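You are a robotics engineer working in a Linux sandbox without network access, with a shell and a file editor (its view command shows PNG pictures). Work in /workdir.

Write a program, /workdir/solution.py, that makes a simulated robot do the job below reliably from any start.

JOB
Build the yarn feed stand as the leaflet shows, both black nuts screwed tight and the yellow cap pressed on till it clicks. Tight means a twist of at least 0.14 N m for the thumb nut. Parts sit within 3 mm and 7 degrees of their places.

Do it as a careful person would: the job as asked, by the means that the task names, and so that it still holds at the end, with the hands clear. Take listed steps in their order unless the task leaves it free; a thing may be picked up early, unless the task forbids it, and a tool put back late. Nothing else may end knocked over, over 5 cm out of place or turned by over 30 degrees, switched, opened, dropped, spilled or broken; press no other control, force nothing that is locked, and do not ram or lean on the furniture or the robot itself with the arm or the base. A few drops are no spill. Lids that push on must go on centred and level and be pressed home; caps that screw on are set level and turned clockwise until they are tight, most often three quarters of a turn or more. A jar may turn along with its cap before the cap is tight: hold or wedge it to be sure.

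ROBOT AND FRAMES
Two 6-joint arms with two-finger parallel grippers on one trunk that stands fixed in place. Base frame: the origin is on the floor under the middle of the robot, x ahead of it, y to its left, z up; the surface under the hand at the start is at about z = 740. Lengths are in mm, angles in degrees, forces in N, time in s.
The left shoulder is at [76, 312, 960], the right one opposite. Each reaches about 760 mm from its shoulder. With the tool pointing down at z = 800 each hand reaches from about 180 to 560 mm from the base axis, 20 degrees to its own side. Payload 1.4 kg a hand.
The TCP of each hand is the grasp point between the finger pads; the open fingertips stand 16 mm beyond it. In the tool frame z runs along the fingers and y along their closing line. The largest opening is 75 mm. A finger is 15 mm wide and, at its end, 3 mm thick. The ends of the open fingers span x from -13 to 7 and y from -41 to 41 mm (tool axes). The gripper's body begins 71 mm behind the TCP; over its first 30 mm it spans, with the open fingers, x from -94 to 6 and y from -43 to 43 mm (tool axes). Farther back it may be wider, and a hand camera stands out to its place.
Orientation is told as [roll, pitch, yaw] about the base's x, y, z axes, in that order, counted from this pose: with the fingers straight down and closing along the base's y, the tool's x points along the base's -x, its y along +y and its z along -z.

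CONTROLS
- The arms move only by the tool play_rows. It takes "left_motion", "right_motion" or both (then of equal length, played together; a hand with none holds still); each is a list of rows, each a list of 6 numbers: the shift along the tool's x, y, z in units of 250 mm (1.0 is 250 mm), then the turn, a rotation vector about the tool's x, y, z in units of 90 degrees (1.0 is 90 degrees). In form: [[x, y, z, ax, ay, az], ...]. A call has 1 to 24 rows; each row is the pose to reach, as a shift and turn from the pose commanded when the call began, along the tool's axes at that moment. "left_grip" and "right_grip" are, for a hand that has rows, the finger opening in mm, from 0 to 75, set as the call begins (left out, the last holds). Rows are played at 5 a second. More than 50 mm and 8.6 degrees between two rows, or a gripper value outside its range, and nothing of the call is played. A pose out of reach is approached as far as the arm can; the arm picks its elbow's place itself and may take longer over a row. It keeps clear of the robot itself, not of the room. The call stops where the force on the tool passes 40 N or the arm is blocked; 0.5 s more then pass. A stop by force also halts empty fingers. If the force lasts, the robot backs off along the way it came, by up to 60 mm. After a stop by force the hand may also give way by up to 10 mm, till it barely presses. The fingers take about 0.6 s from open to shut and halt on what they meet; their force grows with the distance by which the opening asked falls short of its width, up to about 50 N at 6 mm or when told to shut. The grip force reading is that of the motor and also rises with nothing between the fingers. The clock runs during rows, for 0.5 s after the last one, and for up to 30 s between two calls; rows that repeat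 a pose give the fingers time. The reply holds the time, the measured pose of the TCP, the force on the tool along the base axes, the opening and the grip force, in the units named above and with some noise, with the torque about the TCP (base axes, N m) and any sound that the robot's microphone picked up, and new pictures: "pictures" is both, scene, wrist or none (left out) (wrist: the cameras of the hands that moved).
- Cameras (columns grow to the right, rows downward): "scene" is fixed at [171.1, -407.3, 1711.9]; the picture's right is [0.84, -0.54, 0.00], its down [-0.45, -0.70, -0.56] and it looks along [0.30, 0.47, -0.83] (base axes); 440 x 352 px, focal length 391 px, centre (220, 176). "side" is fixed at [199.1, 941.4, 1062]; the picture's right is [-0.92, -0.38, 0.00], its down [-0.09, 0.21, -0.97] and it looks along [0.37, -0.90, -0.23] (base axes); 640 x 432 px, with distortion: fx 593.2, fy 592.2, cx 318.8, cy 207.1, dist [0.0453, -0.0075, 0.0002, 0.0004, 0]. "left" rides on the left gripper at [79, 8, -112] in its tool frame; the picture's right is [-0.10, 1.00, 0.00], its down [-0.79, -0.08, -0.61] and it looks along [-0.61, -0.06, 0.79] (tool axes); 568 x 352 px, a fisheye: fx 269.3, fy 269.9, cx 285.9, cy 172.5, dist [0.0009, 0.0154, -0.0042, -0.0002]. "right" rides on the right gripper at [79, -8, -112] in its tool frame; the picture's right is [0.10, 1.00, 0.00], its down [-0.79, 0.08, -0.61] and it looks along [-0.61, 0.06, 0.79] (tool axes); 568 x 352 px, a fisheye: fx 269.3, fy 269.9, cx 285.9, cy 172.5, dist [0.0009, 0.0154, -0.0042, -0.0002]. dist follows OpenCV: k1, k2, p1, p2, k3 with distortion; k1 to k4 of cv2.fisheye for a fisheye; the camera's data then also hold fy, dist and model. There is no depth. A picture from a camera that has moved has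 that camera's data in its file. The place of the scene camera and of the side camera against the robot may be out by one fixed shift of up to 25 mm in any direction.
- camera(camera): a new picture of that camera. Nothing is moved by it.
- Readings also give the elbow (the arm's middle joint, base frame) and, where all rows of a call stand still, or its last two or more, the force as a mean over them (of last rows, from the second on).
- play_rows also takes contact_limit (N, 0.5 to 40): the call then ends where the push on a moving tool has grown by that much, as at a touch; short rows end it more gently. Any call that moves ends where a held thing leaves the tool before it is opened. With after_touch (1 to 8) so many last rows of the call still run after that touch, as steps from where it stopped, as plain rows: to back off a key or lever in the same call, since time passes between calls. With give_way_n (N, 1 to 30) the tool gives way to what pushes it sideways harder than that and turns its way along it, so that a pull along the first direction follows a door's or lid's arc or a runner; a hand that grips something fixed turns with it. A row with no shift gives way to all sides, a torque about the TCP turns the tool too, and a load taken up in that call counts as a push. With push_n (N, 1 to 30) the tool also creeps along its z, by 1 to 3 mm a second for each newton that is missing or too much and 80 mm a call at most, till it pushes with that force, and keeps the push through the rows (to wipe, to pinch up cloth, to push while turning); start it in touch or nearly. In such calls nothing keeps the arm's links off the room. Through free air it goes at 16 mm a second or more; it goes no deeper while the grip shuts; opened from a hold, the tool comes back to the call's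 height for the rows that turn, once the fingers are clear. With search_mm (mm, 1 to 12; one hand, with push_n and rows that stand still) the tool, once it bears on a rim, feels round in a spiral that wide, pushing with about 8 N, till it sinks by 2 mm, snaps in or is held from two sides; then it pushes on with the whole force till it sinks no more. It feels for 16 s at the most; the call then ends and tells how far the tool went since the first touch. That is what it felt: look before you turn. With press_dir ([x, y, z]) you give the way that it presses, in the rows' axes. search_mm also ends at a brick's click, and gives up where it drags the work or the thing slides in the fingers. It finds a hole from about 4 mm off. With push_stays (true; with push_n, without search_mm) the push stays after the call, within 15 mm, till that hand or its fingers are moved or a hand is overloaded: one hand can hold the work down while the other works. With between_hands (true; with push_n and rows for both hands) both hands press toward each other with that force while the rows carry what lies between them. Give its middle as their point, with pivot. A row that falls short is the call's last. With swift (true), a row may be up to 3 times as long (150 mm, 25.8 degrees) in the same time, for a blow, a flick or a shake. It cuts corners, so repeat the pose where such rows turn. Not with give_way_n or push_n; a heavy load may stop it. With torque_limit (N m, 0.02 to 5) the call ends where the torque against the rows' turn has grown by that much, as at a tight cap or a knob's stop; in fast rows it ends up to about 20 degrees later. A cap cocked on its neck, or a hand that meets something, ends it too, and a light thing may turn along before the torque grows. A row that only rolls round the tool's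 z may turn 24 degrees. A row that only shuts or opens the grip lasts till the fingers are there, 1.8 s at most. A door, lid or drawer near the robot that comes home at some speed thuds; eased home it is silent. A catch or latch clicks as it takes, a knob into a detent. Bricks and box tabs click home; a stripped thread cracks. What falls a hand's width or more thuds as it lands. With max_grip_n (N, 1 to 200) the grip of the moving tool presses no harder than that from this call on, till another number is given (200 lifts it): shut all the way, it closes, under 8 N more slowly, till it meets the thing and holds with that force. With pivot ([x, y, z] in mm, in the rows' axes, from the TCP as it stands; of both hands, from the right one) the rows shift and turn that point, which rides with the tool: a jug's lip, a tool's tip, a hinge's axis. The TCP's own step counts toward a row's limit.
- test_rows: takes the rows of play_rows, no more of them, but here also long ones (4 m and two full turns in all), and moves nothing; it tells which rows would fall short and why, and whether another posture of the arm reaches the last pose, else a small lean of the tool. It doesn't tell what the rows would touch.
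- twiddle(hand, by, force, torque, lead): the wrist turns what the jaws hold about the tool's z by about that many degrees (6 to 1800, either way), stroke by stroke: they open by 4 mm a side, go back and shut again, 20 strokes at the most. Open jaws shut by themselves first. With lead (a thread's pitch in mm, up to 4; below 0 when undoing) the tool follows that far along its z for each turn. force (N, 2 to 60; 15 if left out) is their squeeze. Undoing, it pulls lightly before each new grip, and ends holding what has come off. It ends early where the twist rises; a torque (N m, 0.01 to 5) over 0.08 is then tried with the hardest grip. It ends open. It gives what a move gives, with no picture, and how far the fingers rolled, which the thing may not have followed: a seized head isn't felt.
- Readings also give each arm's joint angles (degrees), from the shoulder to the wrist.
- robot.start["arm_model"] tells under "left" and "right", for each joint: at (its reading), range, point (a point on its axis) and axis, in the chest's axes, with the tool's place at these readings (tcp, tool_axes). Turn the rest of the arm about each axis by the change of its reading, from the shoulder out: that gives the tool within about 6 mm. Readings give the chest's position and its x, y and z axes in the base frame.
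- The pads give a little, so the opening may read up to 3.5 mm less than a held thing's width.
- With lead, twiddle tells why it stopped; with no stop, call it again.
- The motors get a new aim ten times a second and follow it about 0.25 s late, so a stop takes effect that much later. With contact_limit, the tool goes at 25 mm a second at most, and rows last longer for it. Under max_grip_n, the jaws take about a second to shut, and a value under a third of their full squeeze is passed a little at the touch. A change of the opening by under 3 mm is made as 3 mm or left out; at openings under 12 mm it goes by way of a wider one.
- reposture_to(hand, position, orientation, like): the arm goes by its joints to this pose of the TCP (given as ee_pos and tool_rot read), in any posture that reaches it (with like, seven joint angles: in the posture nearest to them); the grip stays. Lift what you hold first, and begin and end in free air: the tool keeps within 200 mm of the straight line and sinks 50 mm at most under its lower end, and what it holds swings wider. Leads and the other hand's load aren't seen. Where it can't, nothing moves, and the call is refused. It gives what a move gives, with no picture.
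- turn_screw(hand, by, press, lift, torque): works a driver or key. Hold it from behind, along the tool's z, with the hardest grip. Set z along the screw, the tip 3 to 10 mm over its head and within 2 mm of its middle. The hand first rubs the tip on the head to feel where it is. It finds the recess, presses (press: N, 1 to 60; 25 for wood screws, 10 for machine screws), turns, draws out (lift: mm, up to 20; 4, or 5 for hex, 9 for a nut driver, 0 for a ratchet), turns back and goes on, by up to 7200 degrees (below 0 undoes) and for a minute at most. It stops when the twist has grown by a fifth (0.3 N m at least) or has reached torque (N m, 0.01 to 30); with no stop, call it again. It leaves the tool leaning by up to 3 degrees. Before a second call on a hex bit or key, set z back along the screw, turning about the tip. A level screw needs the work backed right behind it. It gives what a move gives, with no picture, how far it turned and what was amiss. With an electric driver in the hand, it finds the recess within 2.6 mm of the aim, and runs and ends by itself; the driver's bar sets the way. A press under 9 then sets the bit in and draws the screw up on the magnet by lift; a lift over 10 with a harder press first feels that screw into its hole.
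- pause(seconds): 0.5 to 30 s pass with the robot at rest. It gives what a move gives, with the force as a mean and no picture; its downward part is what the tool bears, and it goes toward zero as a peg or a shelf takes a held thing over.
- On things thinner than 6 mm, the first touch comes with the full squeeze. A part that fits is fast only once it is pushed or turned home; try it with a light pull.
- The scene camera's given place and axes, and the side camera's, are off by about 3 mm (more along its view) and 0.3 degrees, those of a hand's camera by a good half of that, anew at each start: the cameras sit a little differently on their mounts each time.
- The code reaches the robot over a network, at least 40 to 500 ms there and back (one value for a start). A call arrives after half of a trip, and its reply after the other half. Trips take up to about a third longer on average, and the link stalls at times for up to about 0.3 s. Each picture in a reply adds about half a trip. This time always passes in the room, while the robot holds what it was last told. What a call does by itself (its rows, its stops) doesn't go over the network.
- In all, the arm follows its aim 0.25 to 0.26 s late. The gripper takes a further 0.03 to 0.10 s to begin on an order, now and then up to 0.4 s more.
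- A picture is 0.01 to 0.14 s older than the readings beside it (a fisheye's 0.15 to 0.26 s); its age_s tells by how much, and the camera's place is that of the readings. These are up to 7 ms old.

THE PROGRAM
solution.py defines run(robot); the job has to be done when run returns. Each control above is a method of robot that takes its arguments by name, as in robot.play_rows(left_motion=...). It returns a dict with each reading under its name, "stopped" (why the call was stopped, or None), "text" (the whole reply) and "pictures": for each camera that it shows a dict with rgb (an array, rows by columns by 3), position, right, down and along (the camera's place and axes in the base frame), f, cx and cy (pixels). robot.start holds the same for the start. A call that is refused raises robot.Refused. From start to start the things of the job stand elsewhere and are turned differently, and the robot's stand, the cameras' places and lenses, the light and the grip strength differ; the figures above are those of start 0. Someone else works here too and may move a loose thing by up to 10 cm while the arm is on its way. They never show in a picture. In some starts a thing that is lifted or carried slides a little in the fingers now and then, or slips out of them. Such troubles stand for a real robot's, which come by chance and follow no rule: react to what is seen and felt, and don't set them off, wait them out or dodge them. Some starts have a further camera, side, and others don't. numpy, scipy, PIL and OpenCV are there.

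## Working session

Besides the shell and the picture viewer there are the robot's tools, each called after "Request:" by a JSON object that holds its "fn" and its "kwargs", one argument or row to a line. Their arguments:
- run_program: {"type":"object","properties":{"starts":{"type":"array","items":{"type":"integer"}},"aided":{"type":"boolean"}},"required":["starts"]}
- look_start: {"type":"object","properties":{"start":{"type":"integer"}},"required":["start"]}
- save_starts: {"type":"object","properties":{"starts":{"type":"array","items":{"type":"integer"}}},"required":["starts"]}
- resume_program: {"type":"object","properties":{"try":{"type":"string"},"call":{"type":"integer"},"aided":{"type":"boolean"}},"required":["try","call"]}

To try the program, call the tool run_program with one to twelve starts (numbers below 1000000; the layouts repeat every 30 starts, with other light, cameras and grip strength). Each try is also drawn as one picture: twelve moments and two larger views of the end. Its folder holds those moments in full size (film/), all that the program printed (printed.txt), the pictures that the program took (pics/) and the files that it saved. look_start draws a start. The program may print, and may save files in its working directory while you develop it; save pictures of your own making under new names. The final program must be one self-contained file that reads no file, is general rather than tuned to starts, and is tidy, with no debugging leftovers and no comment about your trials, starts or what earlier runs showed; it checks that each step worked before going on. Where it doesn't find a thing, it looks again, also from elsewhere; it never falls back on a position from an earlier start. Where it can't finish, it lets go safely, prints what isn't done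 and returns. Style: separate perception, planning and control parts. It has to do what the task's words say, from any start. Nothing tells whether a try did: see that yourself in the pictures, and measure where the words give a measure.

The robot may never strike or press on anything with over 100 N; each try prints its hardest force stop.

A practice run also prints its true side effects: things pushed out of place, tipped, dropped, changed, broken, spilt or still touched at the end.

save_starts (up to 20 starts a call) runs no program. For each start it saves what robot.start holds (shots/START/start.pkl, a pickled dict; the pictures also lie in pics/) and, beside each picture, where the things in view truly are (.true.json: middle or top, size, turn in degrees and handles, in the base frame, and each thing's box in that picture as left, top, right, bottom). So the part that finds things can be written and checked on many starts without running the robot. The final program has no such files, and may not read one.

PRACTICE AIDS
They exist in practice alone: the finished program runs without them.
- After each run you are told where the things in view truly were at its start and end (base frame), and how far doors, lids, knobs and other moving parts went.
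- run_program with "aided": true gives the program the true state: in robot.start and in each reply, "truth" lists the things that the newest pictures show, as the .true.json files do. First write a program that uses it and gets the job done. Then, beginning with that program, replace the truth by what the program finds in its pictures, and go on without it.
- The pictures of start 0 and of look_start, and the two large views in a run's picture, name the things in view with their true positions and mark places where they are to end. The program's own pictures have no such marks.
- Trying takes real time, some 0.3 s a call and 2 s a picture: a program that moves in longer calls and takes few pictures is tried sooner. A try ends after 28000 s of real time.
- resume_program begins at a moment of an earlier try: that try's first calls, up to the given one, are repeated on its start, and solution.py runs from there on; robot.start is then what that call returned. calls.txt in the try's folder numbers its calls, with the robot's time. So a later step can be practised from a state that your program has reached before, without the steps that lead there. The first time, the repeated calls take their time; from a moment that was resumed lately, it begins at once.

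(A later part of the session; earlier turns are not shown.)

```bash
cd /workdir && cat dev/harness.py dev/exp12.py dev/build.py dev/ov.py dev/jl.py dev/ed.py dev/pv.py tmp/t2.py; sed -n 312,326p src/c_perception.py
```

```text
import pickle,time,os,traceback,io,zlib,base64
np.set_printoptions(precision=2,suppress=True,linewidth=200)
CUR=[None]; RIG=[None]; TRACE={}; _NF=[]
def note(*w):
    if not _NF: _NF.append(open('notes.txt','w'))
    print('[%d %.0f]'%(CUR[0].n,CUR[0].t),*w,file=_NF[0],flush=True)
class Logged:
    def __init__(s,robot): s.r=robot; s.start=robot.start; s.log=[]; s.Refused=robot.Refused; s.n=0; s.t=0; s.first=0
    def __getattr__(s,name):
        if name.startswith('__') or name=='r': raise AttributeError(name)
        def f(**k):
            r=getattr(s.r,name)(**k); s.n=getattr(s.r,'at',None) if REPLAY else s.n+1; s.log.append((name,k,r)); s.t=r.get('time_s',s.t)
            RANDOM.bit_generator.state=np.random.default_rng(s.n).bit_generator.state
            if r.get('stopped'): note('STOPPED',r['stopped'][:70])
            if r.get('heard'): note('HEARD',r['heard'])
            for l in r['text'].split('\n'):
                if 'out of reach' in l: note('SHORT',l)
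            return r
        return f
    def save(s): pickle.dump((s.start,s.log),open('log.pkl','wb')); open('first.txt','w').write(str(s.first))
REPLAY=False
def run(robot):
    robot=Logged(robot); CUR[0]=robot
    try: experiment(robot)
    except Exception: print(traceback.format_exc()[-600:]); note('CRASH',traceback.format_exc())
    if not REPLAY: robot.save()
_read=Rig.read
def _rd(self,reply): _read(self,reply); RIG[0]=self
Rig.read=_rd
_lose=Thing.lose
def _ls(self): note('LOST',self.kind,self.pose[:3,3].round()); _lose(self)
Thing.lose=_ls
_disc=World.discover
def _dc(self,thing,view,*a,**k):
    r=_disc(self,thing,view,*a,**k)
    if r and CUR[0].n>12: note('FOUND',thing.kind,thing.pose[:3,3].round())
    return r
World.discover=_dc
_rem=World.rematch
def _rm(self,thing,match):
    r=_rem(self,thing,match)
    if r is not match: note('shifted',match.view.hand.side,thing.kind,(untwist(invert(r.prior)@r.frame)*[1,1,1,57,57,57]).round(1),'%.2f %.0f -> %.2f %.0f'%(match.edge_share,match.surprise,r.edge_share,r.surprise))
    return r
World.rematch=_rm
class _Pk(pickle.Pickler):
    def persistent_id(s,o):
        if isinstance(o,type) and globals().get(o.__name__) is o: return ('c',o.__name__)
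        if isinstance(o,Logged): return ('r',0)
        if isinstance(o,Shape): return ('s',[k for k,v in SHAPES.items() if v is o][0])
class _Un(pickle.Unpickler):
    def persistent_load(s,p): return globals()[p[1]] if p[0]=='c' else CUR[0] if p[0]=='r' else SHAPES[p[1]]
def checkpoint(job,name=''):
    if not REPLAY: _Pk(open('ck_%d.pkl'%CUR[0].n,'wb')).dump((CUR[0].n,job,RANDOM.bit_generator.state))
    note('checkpoint',name)
CKPT=None
def restore():
    n,job,RANDOM.bit_generator.state=_Un(io.BytesIO(zlib.decompress(base64.b64decode(CKPT)))).load(); CUR[0].n=CUR[0].first=n; return job
STEPS=[6,7,12,13,14]
def experiment(robot):
    if CKPT: j=restore()
    else:
        j=Job(robot); j.survey(); j.steps=[j.steps[i] for i in STEPS]
    while j.steps:
        kind,side,place,fit=j.steps[0]
        checkpoint(j,kind+' '+side)
        for k in range(3):
            try:
                fit(j.choose(kind,side,place),place); break
            except Trouble as t:
                print('[%d]'%robot.n,kind,str(t)[:60]); note('TROUBLE',kind,t)
                if k==2: return
                j.recover(put_down=isinstance(t,BadGrip))
        j.steps.pop(0)
    j.retire(*j.arms.values()); note('DONE')
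"""build.py [dev file | RUN:CALL ...] : concatenates src/*.py (+ dev extras, + a checkpoint) into solution.py"""
import glob,sys,zlib,base64
src=''.join(open(f).read() for f in sorted(glob.glob('/workdir/src/*.py')))
open('/workdir/dev/lib.py','w').write(src)
if len(sys.argv)>1 and sys.argv[1]=='lib': sys.exit()
for f in sys.argv[1:]:
    if ':' in f:
        r,n=f.split(':'); d=sorted(glob.glob('/workdir/runs/'+r+'*'))[-1]
        src+='\nCKPT=%r\n'%base64.b64encode(zlib.compress(open(d+'/ck_%s.pkl'%n,'rb').read()))
    else: src+='\n\n'+open('/workdir/dev/'+f).read()
open('/workdir/solution.py','w').write(src)
"""ov.py RUN FROMCK CALL[:side][@x,y,w] ... : replays run from checkpoint and draws the model after each of these calls -> tmp/m.png"""
import sys,glob,pickle,os,time,io
os.environ['OMP_NUM_THREADS']=os.environ['OPENBLAS_NUM_THREADS']='1'
import numpy as np,cv2
d=sorted(glob.glob('/workdir/runs/'+sys.argv[1]+'*'))[-1]
S,LOG=pickle.load(open(d+'/log.pkl','rb'))
G={}; os.makedirs('/tmp/rp',exist_ok=True); os.chdir('/tmp/rp')
exec(compile(open(os.environ.get('SOL',d+'/solution.py')).read(),'solution.py','exec'),G)
ck=int(sys.argv[2]); first=int(open(d+'/first.txt').read()) if os.path.exists(d+'/first.txt') else 0; G['REPLAY']=True
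want=[]
for a in sys.argv[3:]:
    a,_,c=a.partition('@'); n,_,s=a.partition(':'); want.append((int(n),s,[int(v) for v in c.split(',')] if c else None))
class End(BaseException): pass
class Fake:
    class Refused(Exception): pass
    start=S; n=at=max(ck,first)
    def __getattr__(s,name):
        def f(**k):
            while k.get('pictures') and s.n-first<len(LOG) and not LOG[s.n-first][1].get('pictures'): s.n+=1
            if s.n>=max(w[0] for w in want) or s.n-first>=len(LOG): raise End
            if k.get('pictures') or not LOG[s.n-first][1].get('pictures'): s.n+=1
            s.at=s.n; return LOG[s.n-first-1][2]
        return f
if ck:
    import zlib,base64
    G['CKPT']=base64.b64encode(zlib.compress(open(d+'/ck_%d.pkl'%ck,'rb').read()))
ims=[]; fake=Fake()
W=G['World']; sv=W.survey; acc=W.accept
def accept(self,thing,m):
    b=thing.pose; acc(self,thing,m)
    if any(w[0]==fake.n for w in want): print(fake.n,m.view.hand.side,thing.kind,'share %.2f %.2f len %d sur %.0f'%(m.edge_share,m.colour_share,m.length,getattr(m,'surprise',0)),'moved',(G['untwist'](G['invert'](b)@thing.pose)*[1,1,1,57,57,57]).round(1))
W.accept=accept
def survey(self,view):
    r=sv(self,view)
    for n,s,c in want:
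        if n==fake.n and s in('',view.hand.side[0]):
            im=(np.clip(view.rgb/1.9,0,1)**.8*255).astype(np.uint8)[...,::-1]
            x,y,w=c or (284,176,568); h=w*352//568; sc=640/w
            x,y=567-x,351-y
            M=np.array([[-sc,0,320+sc*x],[0,-sc,198+sc*y]]); big=cv2.warpAffine(im,M,(640,396),flags=cv2.INTER_CUBIC)
            for t in self.things:
                if t.known:
                    cam=view.hand.camera; fr=G['invert'](cam)@t.pose
                    others=[(G['invert'](p)@cam,so) for p,so in self.solids([t])+[q for h_ in self.hands.values() for q in h_.solids()]]
                    m=G['Match'](view,t.shape,fr,None,others)
                    for p in view.project(G['apply'](fr,m.edges[:,:3])):
                        cv2.circle(big,tuple((M@np.r_[p,1]*8).astype(int)),6,{True:(0,255,255),False:(0,0,255),None:(255,0,255)}[r.get(t)],-1,cv2.LINE_AA,3)
            cv2.putText(big,'%d %s'%(n,view.hand.side),(5,18),0,.6,(0,255,255),2); ims.append(big)
    return r
W.survey=survey
if os.environ.get('PRE'): exec(os.environ['PRE'],G)
try: G['run'](fake)
except End: pass
cols=2
while len(ims)%cols: ims.append(ims[0]*0)
if ims: cv2.imwrite('/workdir/tmp/m.png',np.vstack([np.hstack(ims[i:i+cols]) for i in range(0,len(ims),cols)]))
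if os.environ.get('POST'): G['LOG']=LOG; exec(os.environ['POST'],G)
"""joint logs from a run: load(run) -> list of calls with aims and joints"""
import sys; sys.path.insert(0,'/workdir/dev')
from lib import *
import glob,pickle
np.set_printoptions(precision=2,suppress=True,linewidth=220)
def load(run):
    d=sorted(glob.glob('/workdir/runs/'+run+'*'))[-1]; S,LOG=pickle.load(open(d+'/log.pkl','rb'))
    ch={s:Chain(S,s) for s in('left','right')}; cmd={s:read_tool(S,s) for s in ch}; aim={s:ch[s].rest for s in ch}; out=[]
    for n,(name,k,r) in enumerate(LOG,1):
        e={'n':n,'t':r['time_s'],'k':k,'r':r,'name':name}
        for s in ch:
            tool=read_tool(r,s); q=ch[s].solve(tool,np.radians(r[s+'_joint angles'])[Chain.JOINTS])[0]
            rows=k.get(s+'_motion'); aims=None
            if rows is not None:
                T=cmd[s]@twist(np.array(rows)*Arm.ROW_UNITS); aims=[]
                for t in T: aim[s]=ch[s].solve(t,aim[s])[0]; aims.append(aim[s])
                cmd[s]=T[-1]; aims=np.array(aims)
                if r['stopped']: cmd[s]=tool; aim[s]=q
            e[s]=dict(q=q,aim=aim[s],aims=aims,tool=tool,F=np.array(r.get(s+'_mean force',r[s+'_ft_force'])),T=np.array(r[s+'_wrist_torque']),w=r[s+'_gripper_width'],g=r[s+'_grasp_force'])
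        out.append(e)
    return S,ch,out
def show(run,side,a,b):
    S,ch,L=load(run)
    for e in L[a-1:b]:
        d=e[side]; print(e['n'],'%.1f'%e['t'],0 if d['aims'] is None else len(d['aims']),'q',d['q']/DEG,'lag',(d['aim']-d['q'])/DEG,'p',d['tool'][:3,3].round(1),'F',d['F'].round(1),d['w'],d['g'])
if __name__=='__main__': show(sys.argv[1],sys.argv[2],int(sys.argv[3]),int(sys.argv[4]))
def sub(f,a,b,n=1):
    import glob
    f=glob.glob('/workdir/src/'+f+'*')[0]
    s=open(f).read(); assert s.count(a)>=1,(f,a); assert n!=1 or s.count(a)==1,(f,a,s.count(a)); open(f,'w').write(s.replace(a,b))
def cut(f,a,b,new):
    """replace from the start of a up to (not including) b"""
    import glob
    f=glob.glob('/workdir/src/'+f+'*')[0]
    s=open(f).read(); assert s.count(a)==1,(f,a,s.count(a)); i=s.index(a); j=s.index(b,i+1) if b else len(s); open(f,'w').write(s[:i]+new+s[j:])
"""pv.py RUN COLS SCALE CROPW name... : crops (centred on the fingertips unless name@x,y) -> tmp/m.png"""
import sys,cv2,glob,numpy as np,os
d=sorted(glob.glob('/workdir/runs/'+sys.argv[1]+'*'))[-1]; cols=int(sys.argv[2]); sc=float(sys.argv[3]); W=int(sys.argv[4]); ims=[]
for a in sys.argv[5:]:
    n,_,c=a.partition('@')
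    for f in sorted(glob.glob(f'{d}/pics/{n}*.png')):
        im=cv2.imread(f)
        if 'left' in f[-10:] or 'right' in f[-10:]: im=np.ascontiguousarray(im[::-1,::-1])
        if W:
            x,y=map(int,c.split(',')) if c else (284,215); H=W*3//4
            im=cv2.getRectSubPix(im,(W,H),(x,y))
        else: im=cv2.resize(im,(568,352))
        im=(255*(im/255)**.8).astype(np.uint8)
        im=cv2.resize(im,None,fx=sc,fy=sc,interpolation=cv2.INTER_CUBIC); cv2.putText(im,os.path.basename(f)[:-4],(5,18),0,.55,(0,255,255),2); ims.append(im)
while len(ims)%cols: ims.append(ims[0]*0)
cv2.imwrite('/workdir/tmp/m.png',np.vstack([np.hstack(ims[i:i+cols]) for i in range(0,len(ims),cols)]))
"""offline planning over all layouts from the truths"""
import sys,pickle,json,glob,time
sys.path.insert(0,'/workdir/dev')
from lib import *
np.set_printoptions(precision=2,suppress=True,linewidth=200)
def truths(i):
    out={}
    for f in glob.glob(f'/workdir/shots/{i}/pics/*.true.json'):
        for t in json.load(open(f))['things']: out[(t['name'],tuple(t['centre']))]=t
    return list(out.values())
class R: pass
def setup(i):
    r=R(); r.start=pickle.load(open(f'/workdir/shots/{i}/start.pkl','rb')); j=Job(r); w=j.world
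    for t in truths(i):
        k={'feed stand base':'base','square mast':'mast','mast cap':'cap'}.get(t['name'],t['name'])
        if k=='yarn cone': k='red cone' if t['centre'][1]<0 else 'blue cone'
        th=[x for x in w.all(k) if not x.known]
        if th: th[0].put(None,upright([*t['centre'][:2],t['foot_top_z'][0]],t['yaw']*DEG),spread(.1,0))
    m=w.one('mast')
    if m.known: w.one('block').put(None,m.pose@shift(z=-6),spread(.1,0))
    return j
def hold(arm,thing,grip):
    q=arm.plan.solve(shift(z=30)@thing.pose@grip)[0]; arm.hand.joints=q
    thing.put(arm.hand,invert(grip),spread(.1,0))
if __name__=='__main__':
  for i in map(int,sys.argv[1:]) if sys.argv[1:] else range(30):
    j=setup(i); w=j.world; out=[]; t0=time.time()
    for kind,side,place,fit in j.steps:
        c=[t for t in w.all(kind) if t.loose()]
        if not c: out.append('no '+kind); continue
        th=max(c,key=lambda t:t.pose[1,3]*j.arms[side].plan.outward); arm=j.arms[side]; h=handling_of(th)
        for a in j.arms.values(): a.hand.joints=a.plan.home()
        if kind in('thumb nut','mast','guide bar','cap','red cone'):
            g,cost=arm.plan.grasp(th,h,None if kind=='guide bar' else place)
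            s='%s %.1f t%d'%(kind.split()[-1],cost,round(np.arccos(-g[2,2])/DEG))
            if kind=='thumb nut':
                hold(arm,th,g)
                try: _,a,b=arm.plan.stroke(place.frame(place.mouth),[g],h.opening); s+=' %d'%round((a-b)/DEG)
                except Trouble: s+=' X'
                th.put(place.carrier,shift(*place.at,place.rest),spread(.1,0)); th.fitted=True
                gg,a,b=arm.plan.stroke(place.frame(place.rest),h.grips,h.opening); s+=' (t%d %d)'%(round(np.arccos(-gg[2,2])/DEG),round((a-b)/DEG))
            if kind=='guide bar':
                sk=askew(g,th.shape); tip=apply(g,FINGERTIP); s+=' sk%d at%d'%(round(sk/DEG),tip[0])
                g=shift(tip[0],0,0)@upright([0,0,0],-sk)@shift(-tip[0],0,0)@g; hold(arm,th,g); arm.hand.opening=23
                try:
                    f,gr=j.arms['right'].plan.meeting(arm.plan,th,BAR_BY_FACES,place); s+=' meet%s y%d'%(f[:3,3].astype(int),round(yaw_of(f)/DEG))
                    th.put(j.arms['right'].hand,invert(gr),spread(.1,0))
                    s+=' pl %.1f'%j.arms['right'].plan.placing_cost(j.arms['right'].plan.turned(th.shape,place.frame(place.rest)),[gr],place,40).min()
                except Trouble as e: s+=' X'
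            out.append(s)
        th.put(place.carrier,shift(*place.at,place.rest),spread(.1,0)); th.fitted=True
    print(i,' | '.join(out),'%.0fs'%(time.time()-t0),flush=True)
        return lengths, depths.min(0), depths.argmin(0) - 1

    def render(self):
        """Picks the samples of edges and of colour that the view should show."""
        shape, view = self.shape, self.view
        edges = shape.edges(invert(self.frame)[:3, 3])
        points = np.vstack([edges[:, :3], shape.inside, shape.around])
        role = np.repeat([0, 1, 2], [len(edges), len(shape.inside), len(shape.around)])
        lengths, depths, hits = self.first_hits(points)
        shown = view.shows(view.project(apply(self.frame, points)))
        alike = np.array([solid.colour == shape.colour for solid in shape.solids]
                         + [solid.colour == shape.colour for _, solid in self.others] + [False])[hits]
        own = (hits >= 0) & (hits < len(shape.solids))
        self.edges = edges[(shown & (depths > lengths - 0.4))[role == 0]]
        self.inside = points[shown & (role == 1) & own & alike]
```

```bash
cd /workdir && ls runs | tail -15; cut -c1-170 runs/018_start41/notes.txt
```

```text
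017_start5
017_start6
017_start7
018_start30
018_start31
018_start32
018_start33
018_start34
018_start35
018_start36
018_start37
018_start38
018_start39
018_start40
018_start41
[10 26] checkpoint thumb nut left
[10 26] plan left thumb nut 0.18 20
[14 34] take thumb nut [1.54 0.87 0.52]
[17 41]   shut True 24.9 [ 4.51  0.25 17.  ]
[21 51] held thumb nut True [ 4.26  0.03 17.2 ] 24.9 1.5
[23 56] held thumb nut True [ 4.13 -0.   17.01] 24.9 1.1
[24 61]    land [ 0.06 -4.56] -0.3 -0.3 [-1.3  1.3  2.1]
[25 66]    rub [-1.38 -3.59] 0.0 0.0 [-4.4  1.9  2.5]
[26 72]    rub [ 0.48 -1.49] -0.2 -0.2 [-1.9  1.5  3. ]
[28 76] held thumb nut True [ 4.34  0.02 16.69] 24.9 1.29
[30 81] held thumb nut True [ 4.38  0.03 16.58] 24.9 0.45
[31 86]    land [-0.   -3.65] -0.3 -0.3 [-2.7  2.1  1.1]
[32 91]    rub [-0.18 -3.21] -0.1 -0.1 [-1.6  1.4  2.9]
[34 98]    rub [-0.33 -0.34] 2.3 2.0 [-2.12  1.12  1.61]
[38 109] stroke 25 200
[39 114]   back [-5.73  1.42  1.43]
[40 117]   back [ 1.19 -0.66 -0.41]
[41 118]   nut at 68.03 0.0
[43 127]   turned 0.07 [-0.67 -1.64 -1.17]
[46 134]   back [-2.29  1.99 -0.23]
[48 138] STOPPED stopped in row 4 (left hand): the torque grew by the amount asked; the
[48 138]   turned -0.07 [-1.69 -1.3   0.67]
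[51 142]   back [-2.21  1.27 -0.24]
[52 144]   nut at 67.33 0.0
[54 148] STOPPED stopped in row 5 (left hand): the torque grew by the amount asked; the
[54 148]   turned -0.06 [-1.85  0.27  1.08]
[57 152]   back [-1.17  1.04 -0.89]
[59 160]   turned 0.07 [ 1.3  -2.63 -0.18]
[62 168]   back [-1.58  1.55 -1.08]
[63 169]   nut at 66.67 0.0
[65 173] STOPPED stopped in row 5 (left hand): the torque grew by the amount asked; the
[65 173]   turned -0.07 [-0.39 -0.24  1.34]
[68 177]   back [-1.55  2.32 -0.55]
[70 185]   turned 0.08 [ 0.58 -2.17 -0.28]
[73 193]   back [-2.13  1.54  0.12]
[74 194]   nut at 66.15 0.0
[76 202]   turned 0.06 [ 0.87 -2.16 -0.43]
[79 209]   back [-0.55  2.22 -0.68]
[81 212] STOPPED stopped in row 5 (left hand): the torque grew by the amount asked; the
[81 212]   turned -0.07 [-0.08 -1.04  1.06]
[84 217]   back [-1.79  1.37 -1.34]
[85 218]   nut at 65.55 0.0
[87 222] STOPPED stopped in row 5 (left hand): the torque grew by the amount asked; the
[87 222]   turned -0.07 [-0.73 -0.15  1.71]
[90 227]   back [-0.08  1.45 -0.43]
[92 230] STOPPED stopped in row 5 (left hand): the torque grew by the amount asked; the
[92 230]   turned -0.07 [ 0.62 -1.09  0.44]
[95 235]   back [-1.43  1.72 -1.03]
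[96 236]   nut at 65.47 0.0
[98 244]   turned 0.05 [-0.06 -1.62 -0.28]
[101 251]   back [-2.75  0.84 -0.14]
[103 255] STOPPED stopped in row 5 (left hand): the torque grew by the amount asked; the
[103 255]   turned -0.08 [-1.83  0.21  1.53]
[106 259]   back [-0.88  1.88 -0.34]
[107 260]   nut at 64.93 0.0
[109 264] STOPPED stopped in row 4 (left hand): the torque grew by the amount asked; the
[109 264]   turned -0.08 [-0.54 -0.97  0.92]
[112 269]   back [-1.08  1.12 -0.38]
[114 272] STOPPED stopped in row 5 (left hand): the torque grew by the amount asked; the
[114 272]   turned 0.0 [-0.99 -0.22  0.88]
[117 277]   back [-1.35  2.18 -1.09]
[118 278]   nut at 64.82 0.0
[120 282] STOPPED stopped in row 6 (left hand): the torque grew by the amount asked; the
[120 282]   turned 0.01 [0.09 0.17 0.35]
[123 287]   back [-0.63  2.07 -0.55]
[125 295]   turned 0.06 [-0.38 -1.03  0.05]
[128 302]   back [-2.07  1.16 -0.24]
[129 304]   nut at 64.34 0.0
[131 311]   turned 0.02 [ 1.48 -2.42 -0.73]
[134 319]   back [-1.29  1.44  0.12]
[136 326]   turned 0.09 [ 0.28 -1.81  0.23]
[139 334]   back [-1.96  1.78 -0.64]
[140 335]   nut at 63.23 0.0
[142 343]   turned 0.05 [-0.06 -1.27  0.61]
[145 351]   back [-0.53  0.41 -1.11]
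[147 359]   turned 0.24 [-0.65 -1.01  0.05]
[150 365]   back [ 1.27  0.61 -1.25]
[161 380]   tighten [-0.02  0.    0.02  0.01  0.    0.04 -0.05  0.02  0.03  0.02]
[164 385]   back [-3.07  2.18  0.14]
[165 389]   back [ 1.    0.42 -1.23]
[166 390]   nut at 62.2 0.0
[168 393] STOPPED stopped in row 3 (left hand): the torque grew by the amount asked; the
[168 393]   turned -0.12 [ 0.63 -0.81  0.96]
[171 399]   back [ 2.3  -2.71  0.36]
[172 403]   back [ 1.96 -2.01  0.35]
[183 417]   tighten [0.16 0.23 0.21 0.23 0.2  0.23 0.25 0.25 0.23 0.25]
[186 422]   back [-2.95  1.27 -0.1 ]
[187 426]   back [ 1.58 -1.24 -1.56]
[189 433] STOPPED stopped in row 20 (left hand): the held thing left the tool; the comma
[189 433]   turned 0.0 [ 14.83 -11.69   4.98]
[192 439]   back [2.63 5.22 1.25]
[193 442]   back [-0.85  2.5   1.21]
[196 446]   tighten [0.36 0.35]
[200 452] confirm True [-0.12  0.05  0.23] 0.6
[200 452] checkpoint thumb nut right
[200 452] plan right thumb nut 0.21 20
[205 465] take thumb nut [1.2  0.01 2.75]
[208 471]   shut True 24.9 [ 7.65 -0.84 15.49]
[212 482] held thumb nut True [ 6.06 -0.16 16.35] 24.9 1.05
[214 488] held thumb nut True [ 6.15 -0.08 16.38] 24.9 0.3
[216 493]    land [0.18 0.09] 2.6 2.5 [-2.14 -1.36  0.76]
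[220 505] stroke 25 200
[221 510]   back [-1.77  0.87 -0.73]
[222 511]   nut at 67.34 0.0
[224 515] STOPPED stopped in row 5 (right hand): the torque grew by the amount asked; th
[224 515]   turned -0.02 [-1.05 -0.45  1.42]
[227 520]   back [-1.43  0.92 -1.44]
[229 523] STOPPED stopped in row 4 (right hand): the torque grew by the amount asked; th
[229 523]   turned -0.04 [-0.83  0.16  1.86]
[232 528]   back [-2.3   1.22 -0.96]
[233 529]   nut at 67.14 0.0
[235 534] STOPPED stopped in row 6 (right hand): the torque grew by the amount asked; th
[235 534]   turned -0.05 [-1.7   0.12  0.36]
[238 538]   back [-1.55  2.24 -1.44]
[240 542] STOPPED stopped in row 4 (right hand): the torque grew by the amount asked; th
[240 542]   turned -0.08 [ 0.33 -0.08  2.9 ]
[243 546]   back [-0.91  1.97 -1.06]
[244 548]   nut at 67.1 0.0
[246 552] STOPPED stopped in row 5 (right hand): the torque grew by the amount asked; th
[246 552]   turned -0.04 [-0.77 -0.07 -0.78]
[249 557]   back [-0.7   1.25 -2.15]
[251 561] STOPPED stopped in row 5 (right hand): the torque grew by the amount asked; th
[251 561]   turned -0.01 [0.16 0.74 2.33]
[254 566]   back [-0.41  0.61 -0.76]
[255 567]   nut at 66.91 0.0
[257 575]   turned 0.07 [-1.57 -0.15  0.84]
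[260 582]   back [-1.81  1.35 -0.61]
[262 586] STOPPED stopped in row 4 (right hand): the torque grew by the amount asked; th
[262 586]   turned -0.05 [-0.17 -0.32  2.23]
[265 590]   back [-0.37  1.33 -0.94]
[266 591]   nut at 66.45 0.0
[268 596] STOPPED stopped in row 6 (right hand): the torque grew by the amount asked; th
[268 596]   turned -0.05 [-0.51  0.48  0.14]
[271 600]   back [-1.25  2.5  -1.57]
[272 604]   back [ 1.56 -2.17 -2.54]
[273 607]   back [ 2.27 -1.36 -2.19]
[276 618]   turned 0.02 [-0.98 -0.31  0.28]
[279 626]   back [-0.63  1.59 -1.43]
[280 627]   nut at 65.8 0.0
[282 636]   turned 0.01 [-1.14 -0.01  1.19]
[285 644]   back [-1.22  1.95 -0.74]
[287 647] STOPPED stopped in row 4 (right hand): the torque grew by the amount asked; th
[287 647]   turned -0.07 [ 0.04 -0.24  1.14]
[290 651]   back [-1.    1.47 -0.9 ]
[291 652] shifted right thumb nut [ 1.5  1.8  2.   0.9 -2.1  0. ] 0.70 6 -> 0.85 5
[291 652]   nut at 65.57 0.0
[293 656] STOPPED stopped in row 5 (right hand): the torque grew by the amount asked; th
[293 656]   turned -0.04 [-0.52 -0.74  1.2 ]
[296 661]   back [-0.15  0.9  -1.81]
[298 664] STOPPED stopped in row 4 (right hand): the torque grew by the amount asked; th
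[298 664]   turned -0.06 [0.31 1.16 2.1 ]
[301 669]   back [-0.83  2.01 -0.37]
[302 670]   nut at 65.27 0.0
[304 674] STOPPED stopped in row 4 (right hand): the torque grew by the amount asked; th
[304 674]   turned -0.07 [-0.5  -0.63  0.01]
[307 679]   back [-0.82  2.16 -0.99]
[309 682] STOPPED stopped in row 4 (right hand): the torque grew by the amount asked; th
[309 682]   turned -0.04 [-0.07  0.18  1.31]
[312 688]   back [-1.48  1.18 -1.73]
[313 688]   nut at 65.23 0.0
[315 697]   turned 0.04 [-0.11  0.07  0.83]
[318 704]   back [-1.22  1.55 -0.94]
[320 708] STOPPED stopped in row 4 (right hand): the torque grew by the amount asked; th
[320 708]   turned -0.03 [-0.45 -0.23  1.47]
[323 713]   back [-1.82  1.63 -0.61]
[324 714] shifted right thumb nut [ 1.4  1.6  1.8  0.4 -2.1  0. ] 0.62 6 -> 0.77 4
[324 714]   nut at 64.93 0.0
[326 718] STOPPED stopped in row 6 (right hand): the torque grew by the amount asked; th
[326 718]   turned -0.05 [-1.29  0.31  0.76]
[329 724]   back [-1.05  1.03 -1.29]
[331 727] STOPPED stopped in row 4 (right hand): the torque grew by the amount asked; th
[331 727]   turned -0.08 [ 0.16 -0.03  2.65]
[334 732]   back [-1.86  1.71 -0.59]
[335 733]   nut at 64.54 0.0
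[337 736] STOPPED stopped in row 4 (right hand): the torque grew by the amount asked; th
[337 736]   turned -0.05 [-0.5  -0.7   1.43]
[340 741]   back [-1.02  1.01 -0.86]
[342 744] STOPPED stopped in row 4 (right hand): the torque grew by the amount asked; th
[342 744]   turned -0.11 [-0.09 -0.51  1.33]
[344 748] TROUBLE thumb nut the nut does not get tight
[348 754] stroke 25 200
[349 756]   back [ 0.87 -0.97 -0.42]
[350 757]   nut at 64.59 0.0
[352 765]   turned 0.09 [-0.72 -0.81 -4.65]
[355 772]   back [-1.19  0.01 -2.02]
[357 775] STOPPED stopped in row 4 (right hand): the torque grew by the amount asked; th
[357 775]   turned -0.06 [0.1  0.62 2.26]
[360 780]   back [-1.9   1.83 -1.19]
[361 781]   nut at 64.02 0.0
[363 785] STOPPED stopped in row 5 (right hand): the torque grew by the amount asked; th
[363 785]   turned -0.04 [-0.6  -0.56  1.63]
[366 789]   back [-0.57  1.11 -0.98]
[368 792] STOPPED stopped in row 4 (right hand): the torque grew by the amount asked; th
[368 792]   turned -0.07 [0.31 0.19 2.04]
[371 798]   back [ 2.02 -2.19  0.85]
[382 813]   tighten [0.06 0.06 0.08 0.06 0.08 0.05 0.07 0.1  0.06 0.04]
[385 818]   back [-2.29  1.36 -0.86]
[386 819]   nut at 63.84 0.0
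[388 823] STOPPED stopped in row 5 (right hand): the torque grew by the amount asked; th
[388 823]   turned -0.07 [-0.79 -0.95  0.73]
[391 828]   back [-0.74  0.9  -0.4 ]
[393 831] STOPPED stopped in row 5 (right hand): the torque grew by the amount asked; th
[393 831]   turned -0.06 [-0.35 -0.28  2.03]
[396 837]   back [ 4.7  -2.    0.78]
[397 840]   back [ 0.85 -2.59 -1.04]
[408 854]   tighten [0.04 0.11 0.06 0.09 0.08 0.07 0.06 0.06 0.07 0.08]
[411 860]   back [-2.57  2.06 -0.59]
[412 864]   back [ 1.31 -0.68 -1.67]
[413 865]   nut at 63.81 0.0
[415 873]   turned 0.07 [-1.69 -1.12  0.33]
[418 880]   back [-0.91  2.2  -0.79]
[420 883] STOPPED stopped in row 4 (right hand): the torque grew by the amount asked; th
[420 883]   turned -0.05 [0.54 0.15 1.65]
[423 889]   back [ 2.28 -2.13  1.14]
[424 893]   back [ 1.67 -2.33 -0.56]
[435 907]   tighten [0.02 0.04 0.09 0.07 0.04 0.04 0.08 0.07 0.05 0.09]
[438 912]   back [-2.65  0.07 -0.05]
[439 913]   nut at 63.14 0.0
[441 917] STOPPED stopped in row 4 (right hand): the torque grew by the amount asked; th
[441 917]   turned -0.06 [-2.02 -1.77  1.71]
[444 923]   back [ 2.68 -2.73  1.04]
[445 927]   back [ 0.37 -2.02 -0.71]
[456 941]   tighten [0.08 0.07 0.03 0.05 0.06 0.08 0.07 0.04 0.09 0.04]
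[459 946]   back [-3.31  1.1  -0.3 ]
[460 950]   back [ 1.85 -1.64 -2.72]
[461 953]   back [ 3.34 -1.53 -2.19]
[464 964]   turned 0.03 [-2.35 -1.23  1.36]
[467 972]   back [-1.26  0.61 -1.86]
[468 973]   nut at 62.62 0.0
[470 977] STOPPED stopped in row 5 (right hand): the torque grew by the amount asked; th
[470 977]   turned -0.04 [ 0.25 -0.23  1.17]
[473 982]   back [ 2.3  -2.46  0.64]
[474 986]   back [-0.64 -3.17 -0.19]
[475 989]   back [ 0.82 -3.18 -0.6 ]
[487 1007]   tighten [0.04 0.05 0.1  0.1  0.07 0.04 0.07 0.08 0.05 0.1 ]
[490 1012]   back [-2.64  0.9  -0.75]
[492 1016] STOPPED stopped in row 5 (right hand): the torque grew by the amount asked; th
[492 1016]   turned -0.06 [-1.19 -1.26  2.46]
[495 1022]   back [ 2.08 -3.06  1.01]
[496 1025]   back [ 0.1  -2.44 -0.53]
[507 1039]   tighten [0.03 0.07 0.08 0.05 0.04 0.06 0.06 0.08 0.07 0.06]
[510 1045]   back [-1.81  0.54 -0.62]
[511 1046]   nut at 62.42 0.0
[513 1050] STOPPED stopped in row 4 (right hand): the torque grew by the amount asked; th
[513 1050]   turned -0.05 [-0.94 -0.91  0.58]
[516 1056]   back [ 3.01 -2.48  0.95]
[517 1059]   back [ 1.54 -2.46 -0.9 ]
[528 1073]   tighten [0.1  0.03 0.06 0.1  0.05 0.09 0.03 0.09 0.11 0.09]
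[531 1079]   back [-2.6   1.44 -1.55]
[532 1082]   back [ 0.76 -1.21 -2.31]
[534 1086] STOPPED stopped in row 5 (right hand): the torque grew by the amount asked; th
[534 1086]   turned -0.04 [0.98 1.08 1.89]
[537 1091]   back [ 2.37 -2.02  0.52]
[548 1106]   tighten [0.08 0.05 0.06 0.06 0.04 0.05 0.02 0.01 0.04 0.05]
[551 1111]   back [-3.57  1.66  0.2 ]
[552 1115]   back [ 0.4  -2.27 -1.54]
[553 1116]   nut at 62.41 0.0
[555 1124]   turned 0.08 [-1.28 -1.13  0.59]
[558 1132]   back [-2.59  0.73 -1.02]
[560 1135] STOPPED stopped in row 5 (right hand): the torque grew by the amount asked; th
[560 1135]   turned -0.01 [-0.93 -0.49  1.97]
[563 1141]   back [ 3.3  -2.19  0.88]
[564 1144]   back [ 1.32 -2.46 -1.55]
[575 1158]   tighten [0.07 0.05 0.06 0.05 0.02 0.08 0.06 0.02 0.04 0.04]
[578 1164]   back [-2.41  1.57 -0.57]
[579 1165]   nut at 61.79 0.0
[581 1169] STOPPED stopped in row 3 (right hand): the torque grew by the amount asked; th
[581 1169]   turned -0.08 [-1.49 -2.    1.74]
[584 1175]   back [ 1.9  -2.63  1.77]
[585 1178]   back [ 1.12 -2.66 -0.59]
[596 1193]   tighten [0.07 0.06 0.08 0.09 0.05 0.08 0.06 0.08 0.07 0.07]
[599 1198]   back [-1.85  1.45 -0.62]
[601 1202] STOPPED stopped in row 4 (right hand): the torque grew by the amount asked; th
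[601 1202]   turned -0.06 [-0.35 -0.85  1.4 ]
[604 1207]   back [ 1.76 -2.47  1.18]
[605 1211]   back [-0.33 -2.63 -0.81]
[616 1225]   tighten [0.09 0.02 0.11 0.05 0.04 0.09 0.07 0.07 0.11 0.08]
[619 1230]   back [-2.86  1.3  -0.21]
[620 1231]   nut at 61.69 0.0
[622 1235] STOPPED stopped in row 4 (right hand): the torque grew by the amount asked; th
[622 1235]   turned -0.05 [-0.83 -0.61  1.66]
[625 1241]   back [ 2.9  -2.26  0.84]
[626 1244]   back [ 0.95 -2.29 -1.03]
[637 1259]   tighten [0.04 0.06 0.04 0.06 0.05 0.08 0.03 0.04 0.04 0.07]
[640 1264]   back [-3.44  1.02 -1.12]
[641 1268]   back [ 3.05 -0.75 -2.37]
[642 1271]   back [ 1.26 -1.53 -3.29]
[645 1282]   turned 0.22 [5.88 3.57 3.38]
[648 1289]   back [ 0.35  0.25 -1.41]
[659 1303]   tighten [0.03 0.08 0.04 0.07 0.04 0.05 0.05 0.05 0.07 0.12]
[662 1308]   back [-3.03  1.53 -0.41]
[663 1312]   back [ 1.12 -3.47 -4.97]
[664 1315]   back [ 2.12 -0.74 -1.72]
[665 1316]   nut at 61.32 0.0
[667 1324]   turned 0.2 [6.98 3.52 2.07]
[670 1330]   back [ 1.55  1.18 -0.01]
[681 1344]   tighten [ 0.01 -0.03  0.07  0.05  0.04  0.12  0.11  0.08  0.03  0.06]
[684 1350]   back [-4.23  1.22 -0.98]
[685 1353]   back [ 0.43 -1.43 -4.79]
[686 1357]   back [ 1.07 -1.61 -4.66]
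[689 1368] STOPPED stopped in row 20 (right hand): the held thing left the tool; the comm
[689 1368]   turned 0.0 [13.94  9.45  7.18]
[692 1374]   back [0.87 3.95 0.77]
[693 1377]   back [1.01 2.47 0.04]
[696 1381]   tighten [0.41 0.4 ]
[700 1386] shifted right red cone [-4.2  1.  -0.2  0.  -0.   0. ] 0.67 2 -> 0.88 1
[700 1386] confirm True [ 0.07  0.07 -0.01] 1.0
[700 1386] checkpoint mast right
[700 1386] plan right mast 2.12 40
[702 1392] LOST mast [533.  -1. 754.]
[702 1392] TROUBLE mast the mast is not where it was
[704 1395] search ['mast'] [533.46  -1.24 740.  ]
[706 1399] plan right mast 3.59 75
[710 1409] take mast [ 0.88  0.54 -0.12]
[712 1411]   shut True 17.4 [117.23  -1.53  29.  ]
[721 1429] shifted left block [-8.2 10.6  0.4 -0.1  0.   0.2] 0.07 8 -> 0.97 3
[721 1429] held mast True [116.24  -0.81  30.15] 17.4 0.79
[723 1434] held mast True [116.15  -0.84  30.17] 17.4 0.62
[724 1438]    land [-0.43 -0.46] 9.6 9.6 [-0.1  0.3 -0.7]
[725 1440]    lower [-1.84 -1.95  4.08] [1.03 0.94 0.56]
[726 1442]    lower [-0.94 -0.96 -0.19] [-1.17 -0.1   3.53]
[730 1448] confirm True [ 0.02 -0.15  1.06] 0.3
[730 1448] checkpoint guide bar left
[730 1448] plan left guide bar 0.82 20
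[734 1462] LOST guide bar [602. 386. 740.]
[734 1462] FOUND guide bar [648. 356. 740.]
[734 1462] TROUBLE guide bar the guide bar is not where it was
[736 1465] plan left guide bar 1.5 36
[740 1474] take guide bar [ 1.47 -1.23 -1.91]
[743 1480]   shut True 23.5 [-11.31  -0.91  28.31]
[745 1484] meeting [360. 180. 900.] -40 [36.43 -4.1   6.15  0.36 -2.03 -2.03]
[749 1499] held guide bar True [-11.2   -0.54  28.73] 23.5 0.55
[751 1503]   reach [ -1.87  -0.58 -24.9 ] [ 0.08 -0.13 -0.05]
[755 1510]   reach [ 1.22 -3.32  1.1 ] [0.63 0.05 0.2 ]
[758 1514]   reach [ 0.98 -2.14  0.09] [ 0.32 -0.01  0.13]
[759 1516]   shut 12.8
[762 1521] held guide bar True [31.66 -6.35 16.05] 12.8 0.67
[766 1533] held guide bar True [31.28 -6.3  16.18] 12.8 0.67
[768 1538] held guide bar True [30.87 -6.26 16.21] 12.8 0.61
[768 1538] checkpoint bar presented
[769 1542]    land [-0.37  0.81] 10.1 10.1 [ 0.1 -0.1  0.8]
[770 1544]    tenon [-0.51  0.15] 0.2 [-0.85 -0.21  2.47]
[771 1550]    rub [-0.72 -0.3 ] 0.4 [-0.4 -0.3  2. ]
[772 1551]    tenon [-1.48 -1.08] 0.4 [ 0.04  0.59 -1.67]
[773 1557]    rub [0.71 0.15] 0.6 [-0.9 -0.6  2.4]
[774 1558]    tenon [0.28 0.05] 0.1 [-0.06  0.09 -1.94]
[775 1564]    rub [ 0.45 -0.28] 0.9 [-0.9 -0.1  2.4]
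[776 1565] shifted right red cone [ 3.6 -2.4 -0.1  0.  -0.   0. ] 0.67 1 -> 0.82 4
[776 1565] held guide bar True [30.61 -6.24 15.69] 12.8 0.67
[777 1567]    tenon [ 0.48 -0.73] -0.5 [ 0.   -0.36 -1.74]
[778 1573]    rub [-1.27 -1.81] 0.0 [-0.2 -0.1  2.2]
[779 1574]    tenon [-1.16 -1.44] 0.2 [-0.23 -0.38 -0.71]
[780 1580]    rub [-1.68 -2.44] 0.4 [-0.2 -0.2  2.2]
[781 1581]    tenon [-0.8  -1.13] 0.1 [-0.31  0.28 -2.03]
[782 1587]    rub [-2.24 -3.56] 12.7 [0.  0.3 0.6]
[783 1588]    lower [-1.49 -0.67 -0.42] [-1.94 -1.07  2.62]
[787 1594] confirm True [-0.48 -0.54  0.05] 0.2
[787 1594] checkpoint cap right
[787 1594] plan right cap 0.46 40
[791 1607] shifted right thumb nut [-0.  -0.3 -0.5  1.  -3.2 -0. ] 0.64 1 -> 0.83 4
[793 1612] take cap [0.54 1.36 2.01]
[795 1618] take cap [-0.59  0.93  1.77]
[797 1623] take cap [1.13 0.42 0.89]
[799 1626]   shut True 21.2 [ 8.31 -0.16 16.9 ]
[803 1638] held cap True [ 8.46 -0.15 16.74] 21.2 0.62
[805 1644] held cap True [ 7.68 -0.11 17.78] 21.2 0.3
[805 1644] checkpoint cap held
[807 1649]    land [0.12 0.69] 2.2 2.3 [-2.11 -1.65 -0.5 ]
[808 1655]    rub [ 0.16 -0.49] 9.3 9.3 [-0.3 -1.4  1.5]
[810 1658]   press 4 [-2.3 -1.1  4.8] [-0.04 -0.01 -0.02]
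[811 1659]   press 6 [-0.1  0.4  7.7] [-0.05  0.04  0.  ]
[812 1660]   press 8 [-1.7 -1.4  9.2] [-0.01 -0.03  0.  ]
[813 1662]   press 10 [-0.4 -1.1 12.7] [-0.05 -0.01  0.01]
[814 1663]   press 12 [-2.9 -2.3 13.4] [ 0.02 -0.09  0.02]
[815 1664] HEARD snap
[815 1664]   press 14 [-0.8 -0.3 17.7] [-0.1  -0.02 -0.01]
[819 1671] confirm True [-0.22  0.16  0.06] 0.6
[821 1679] DONE
```

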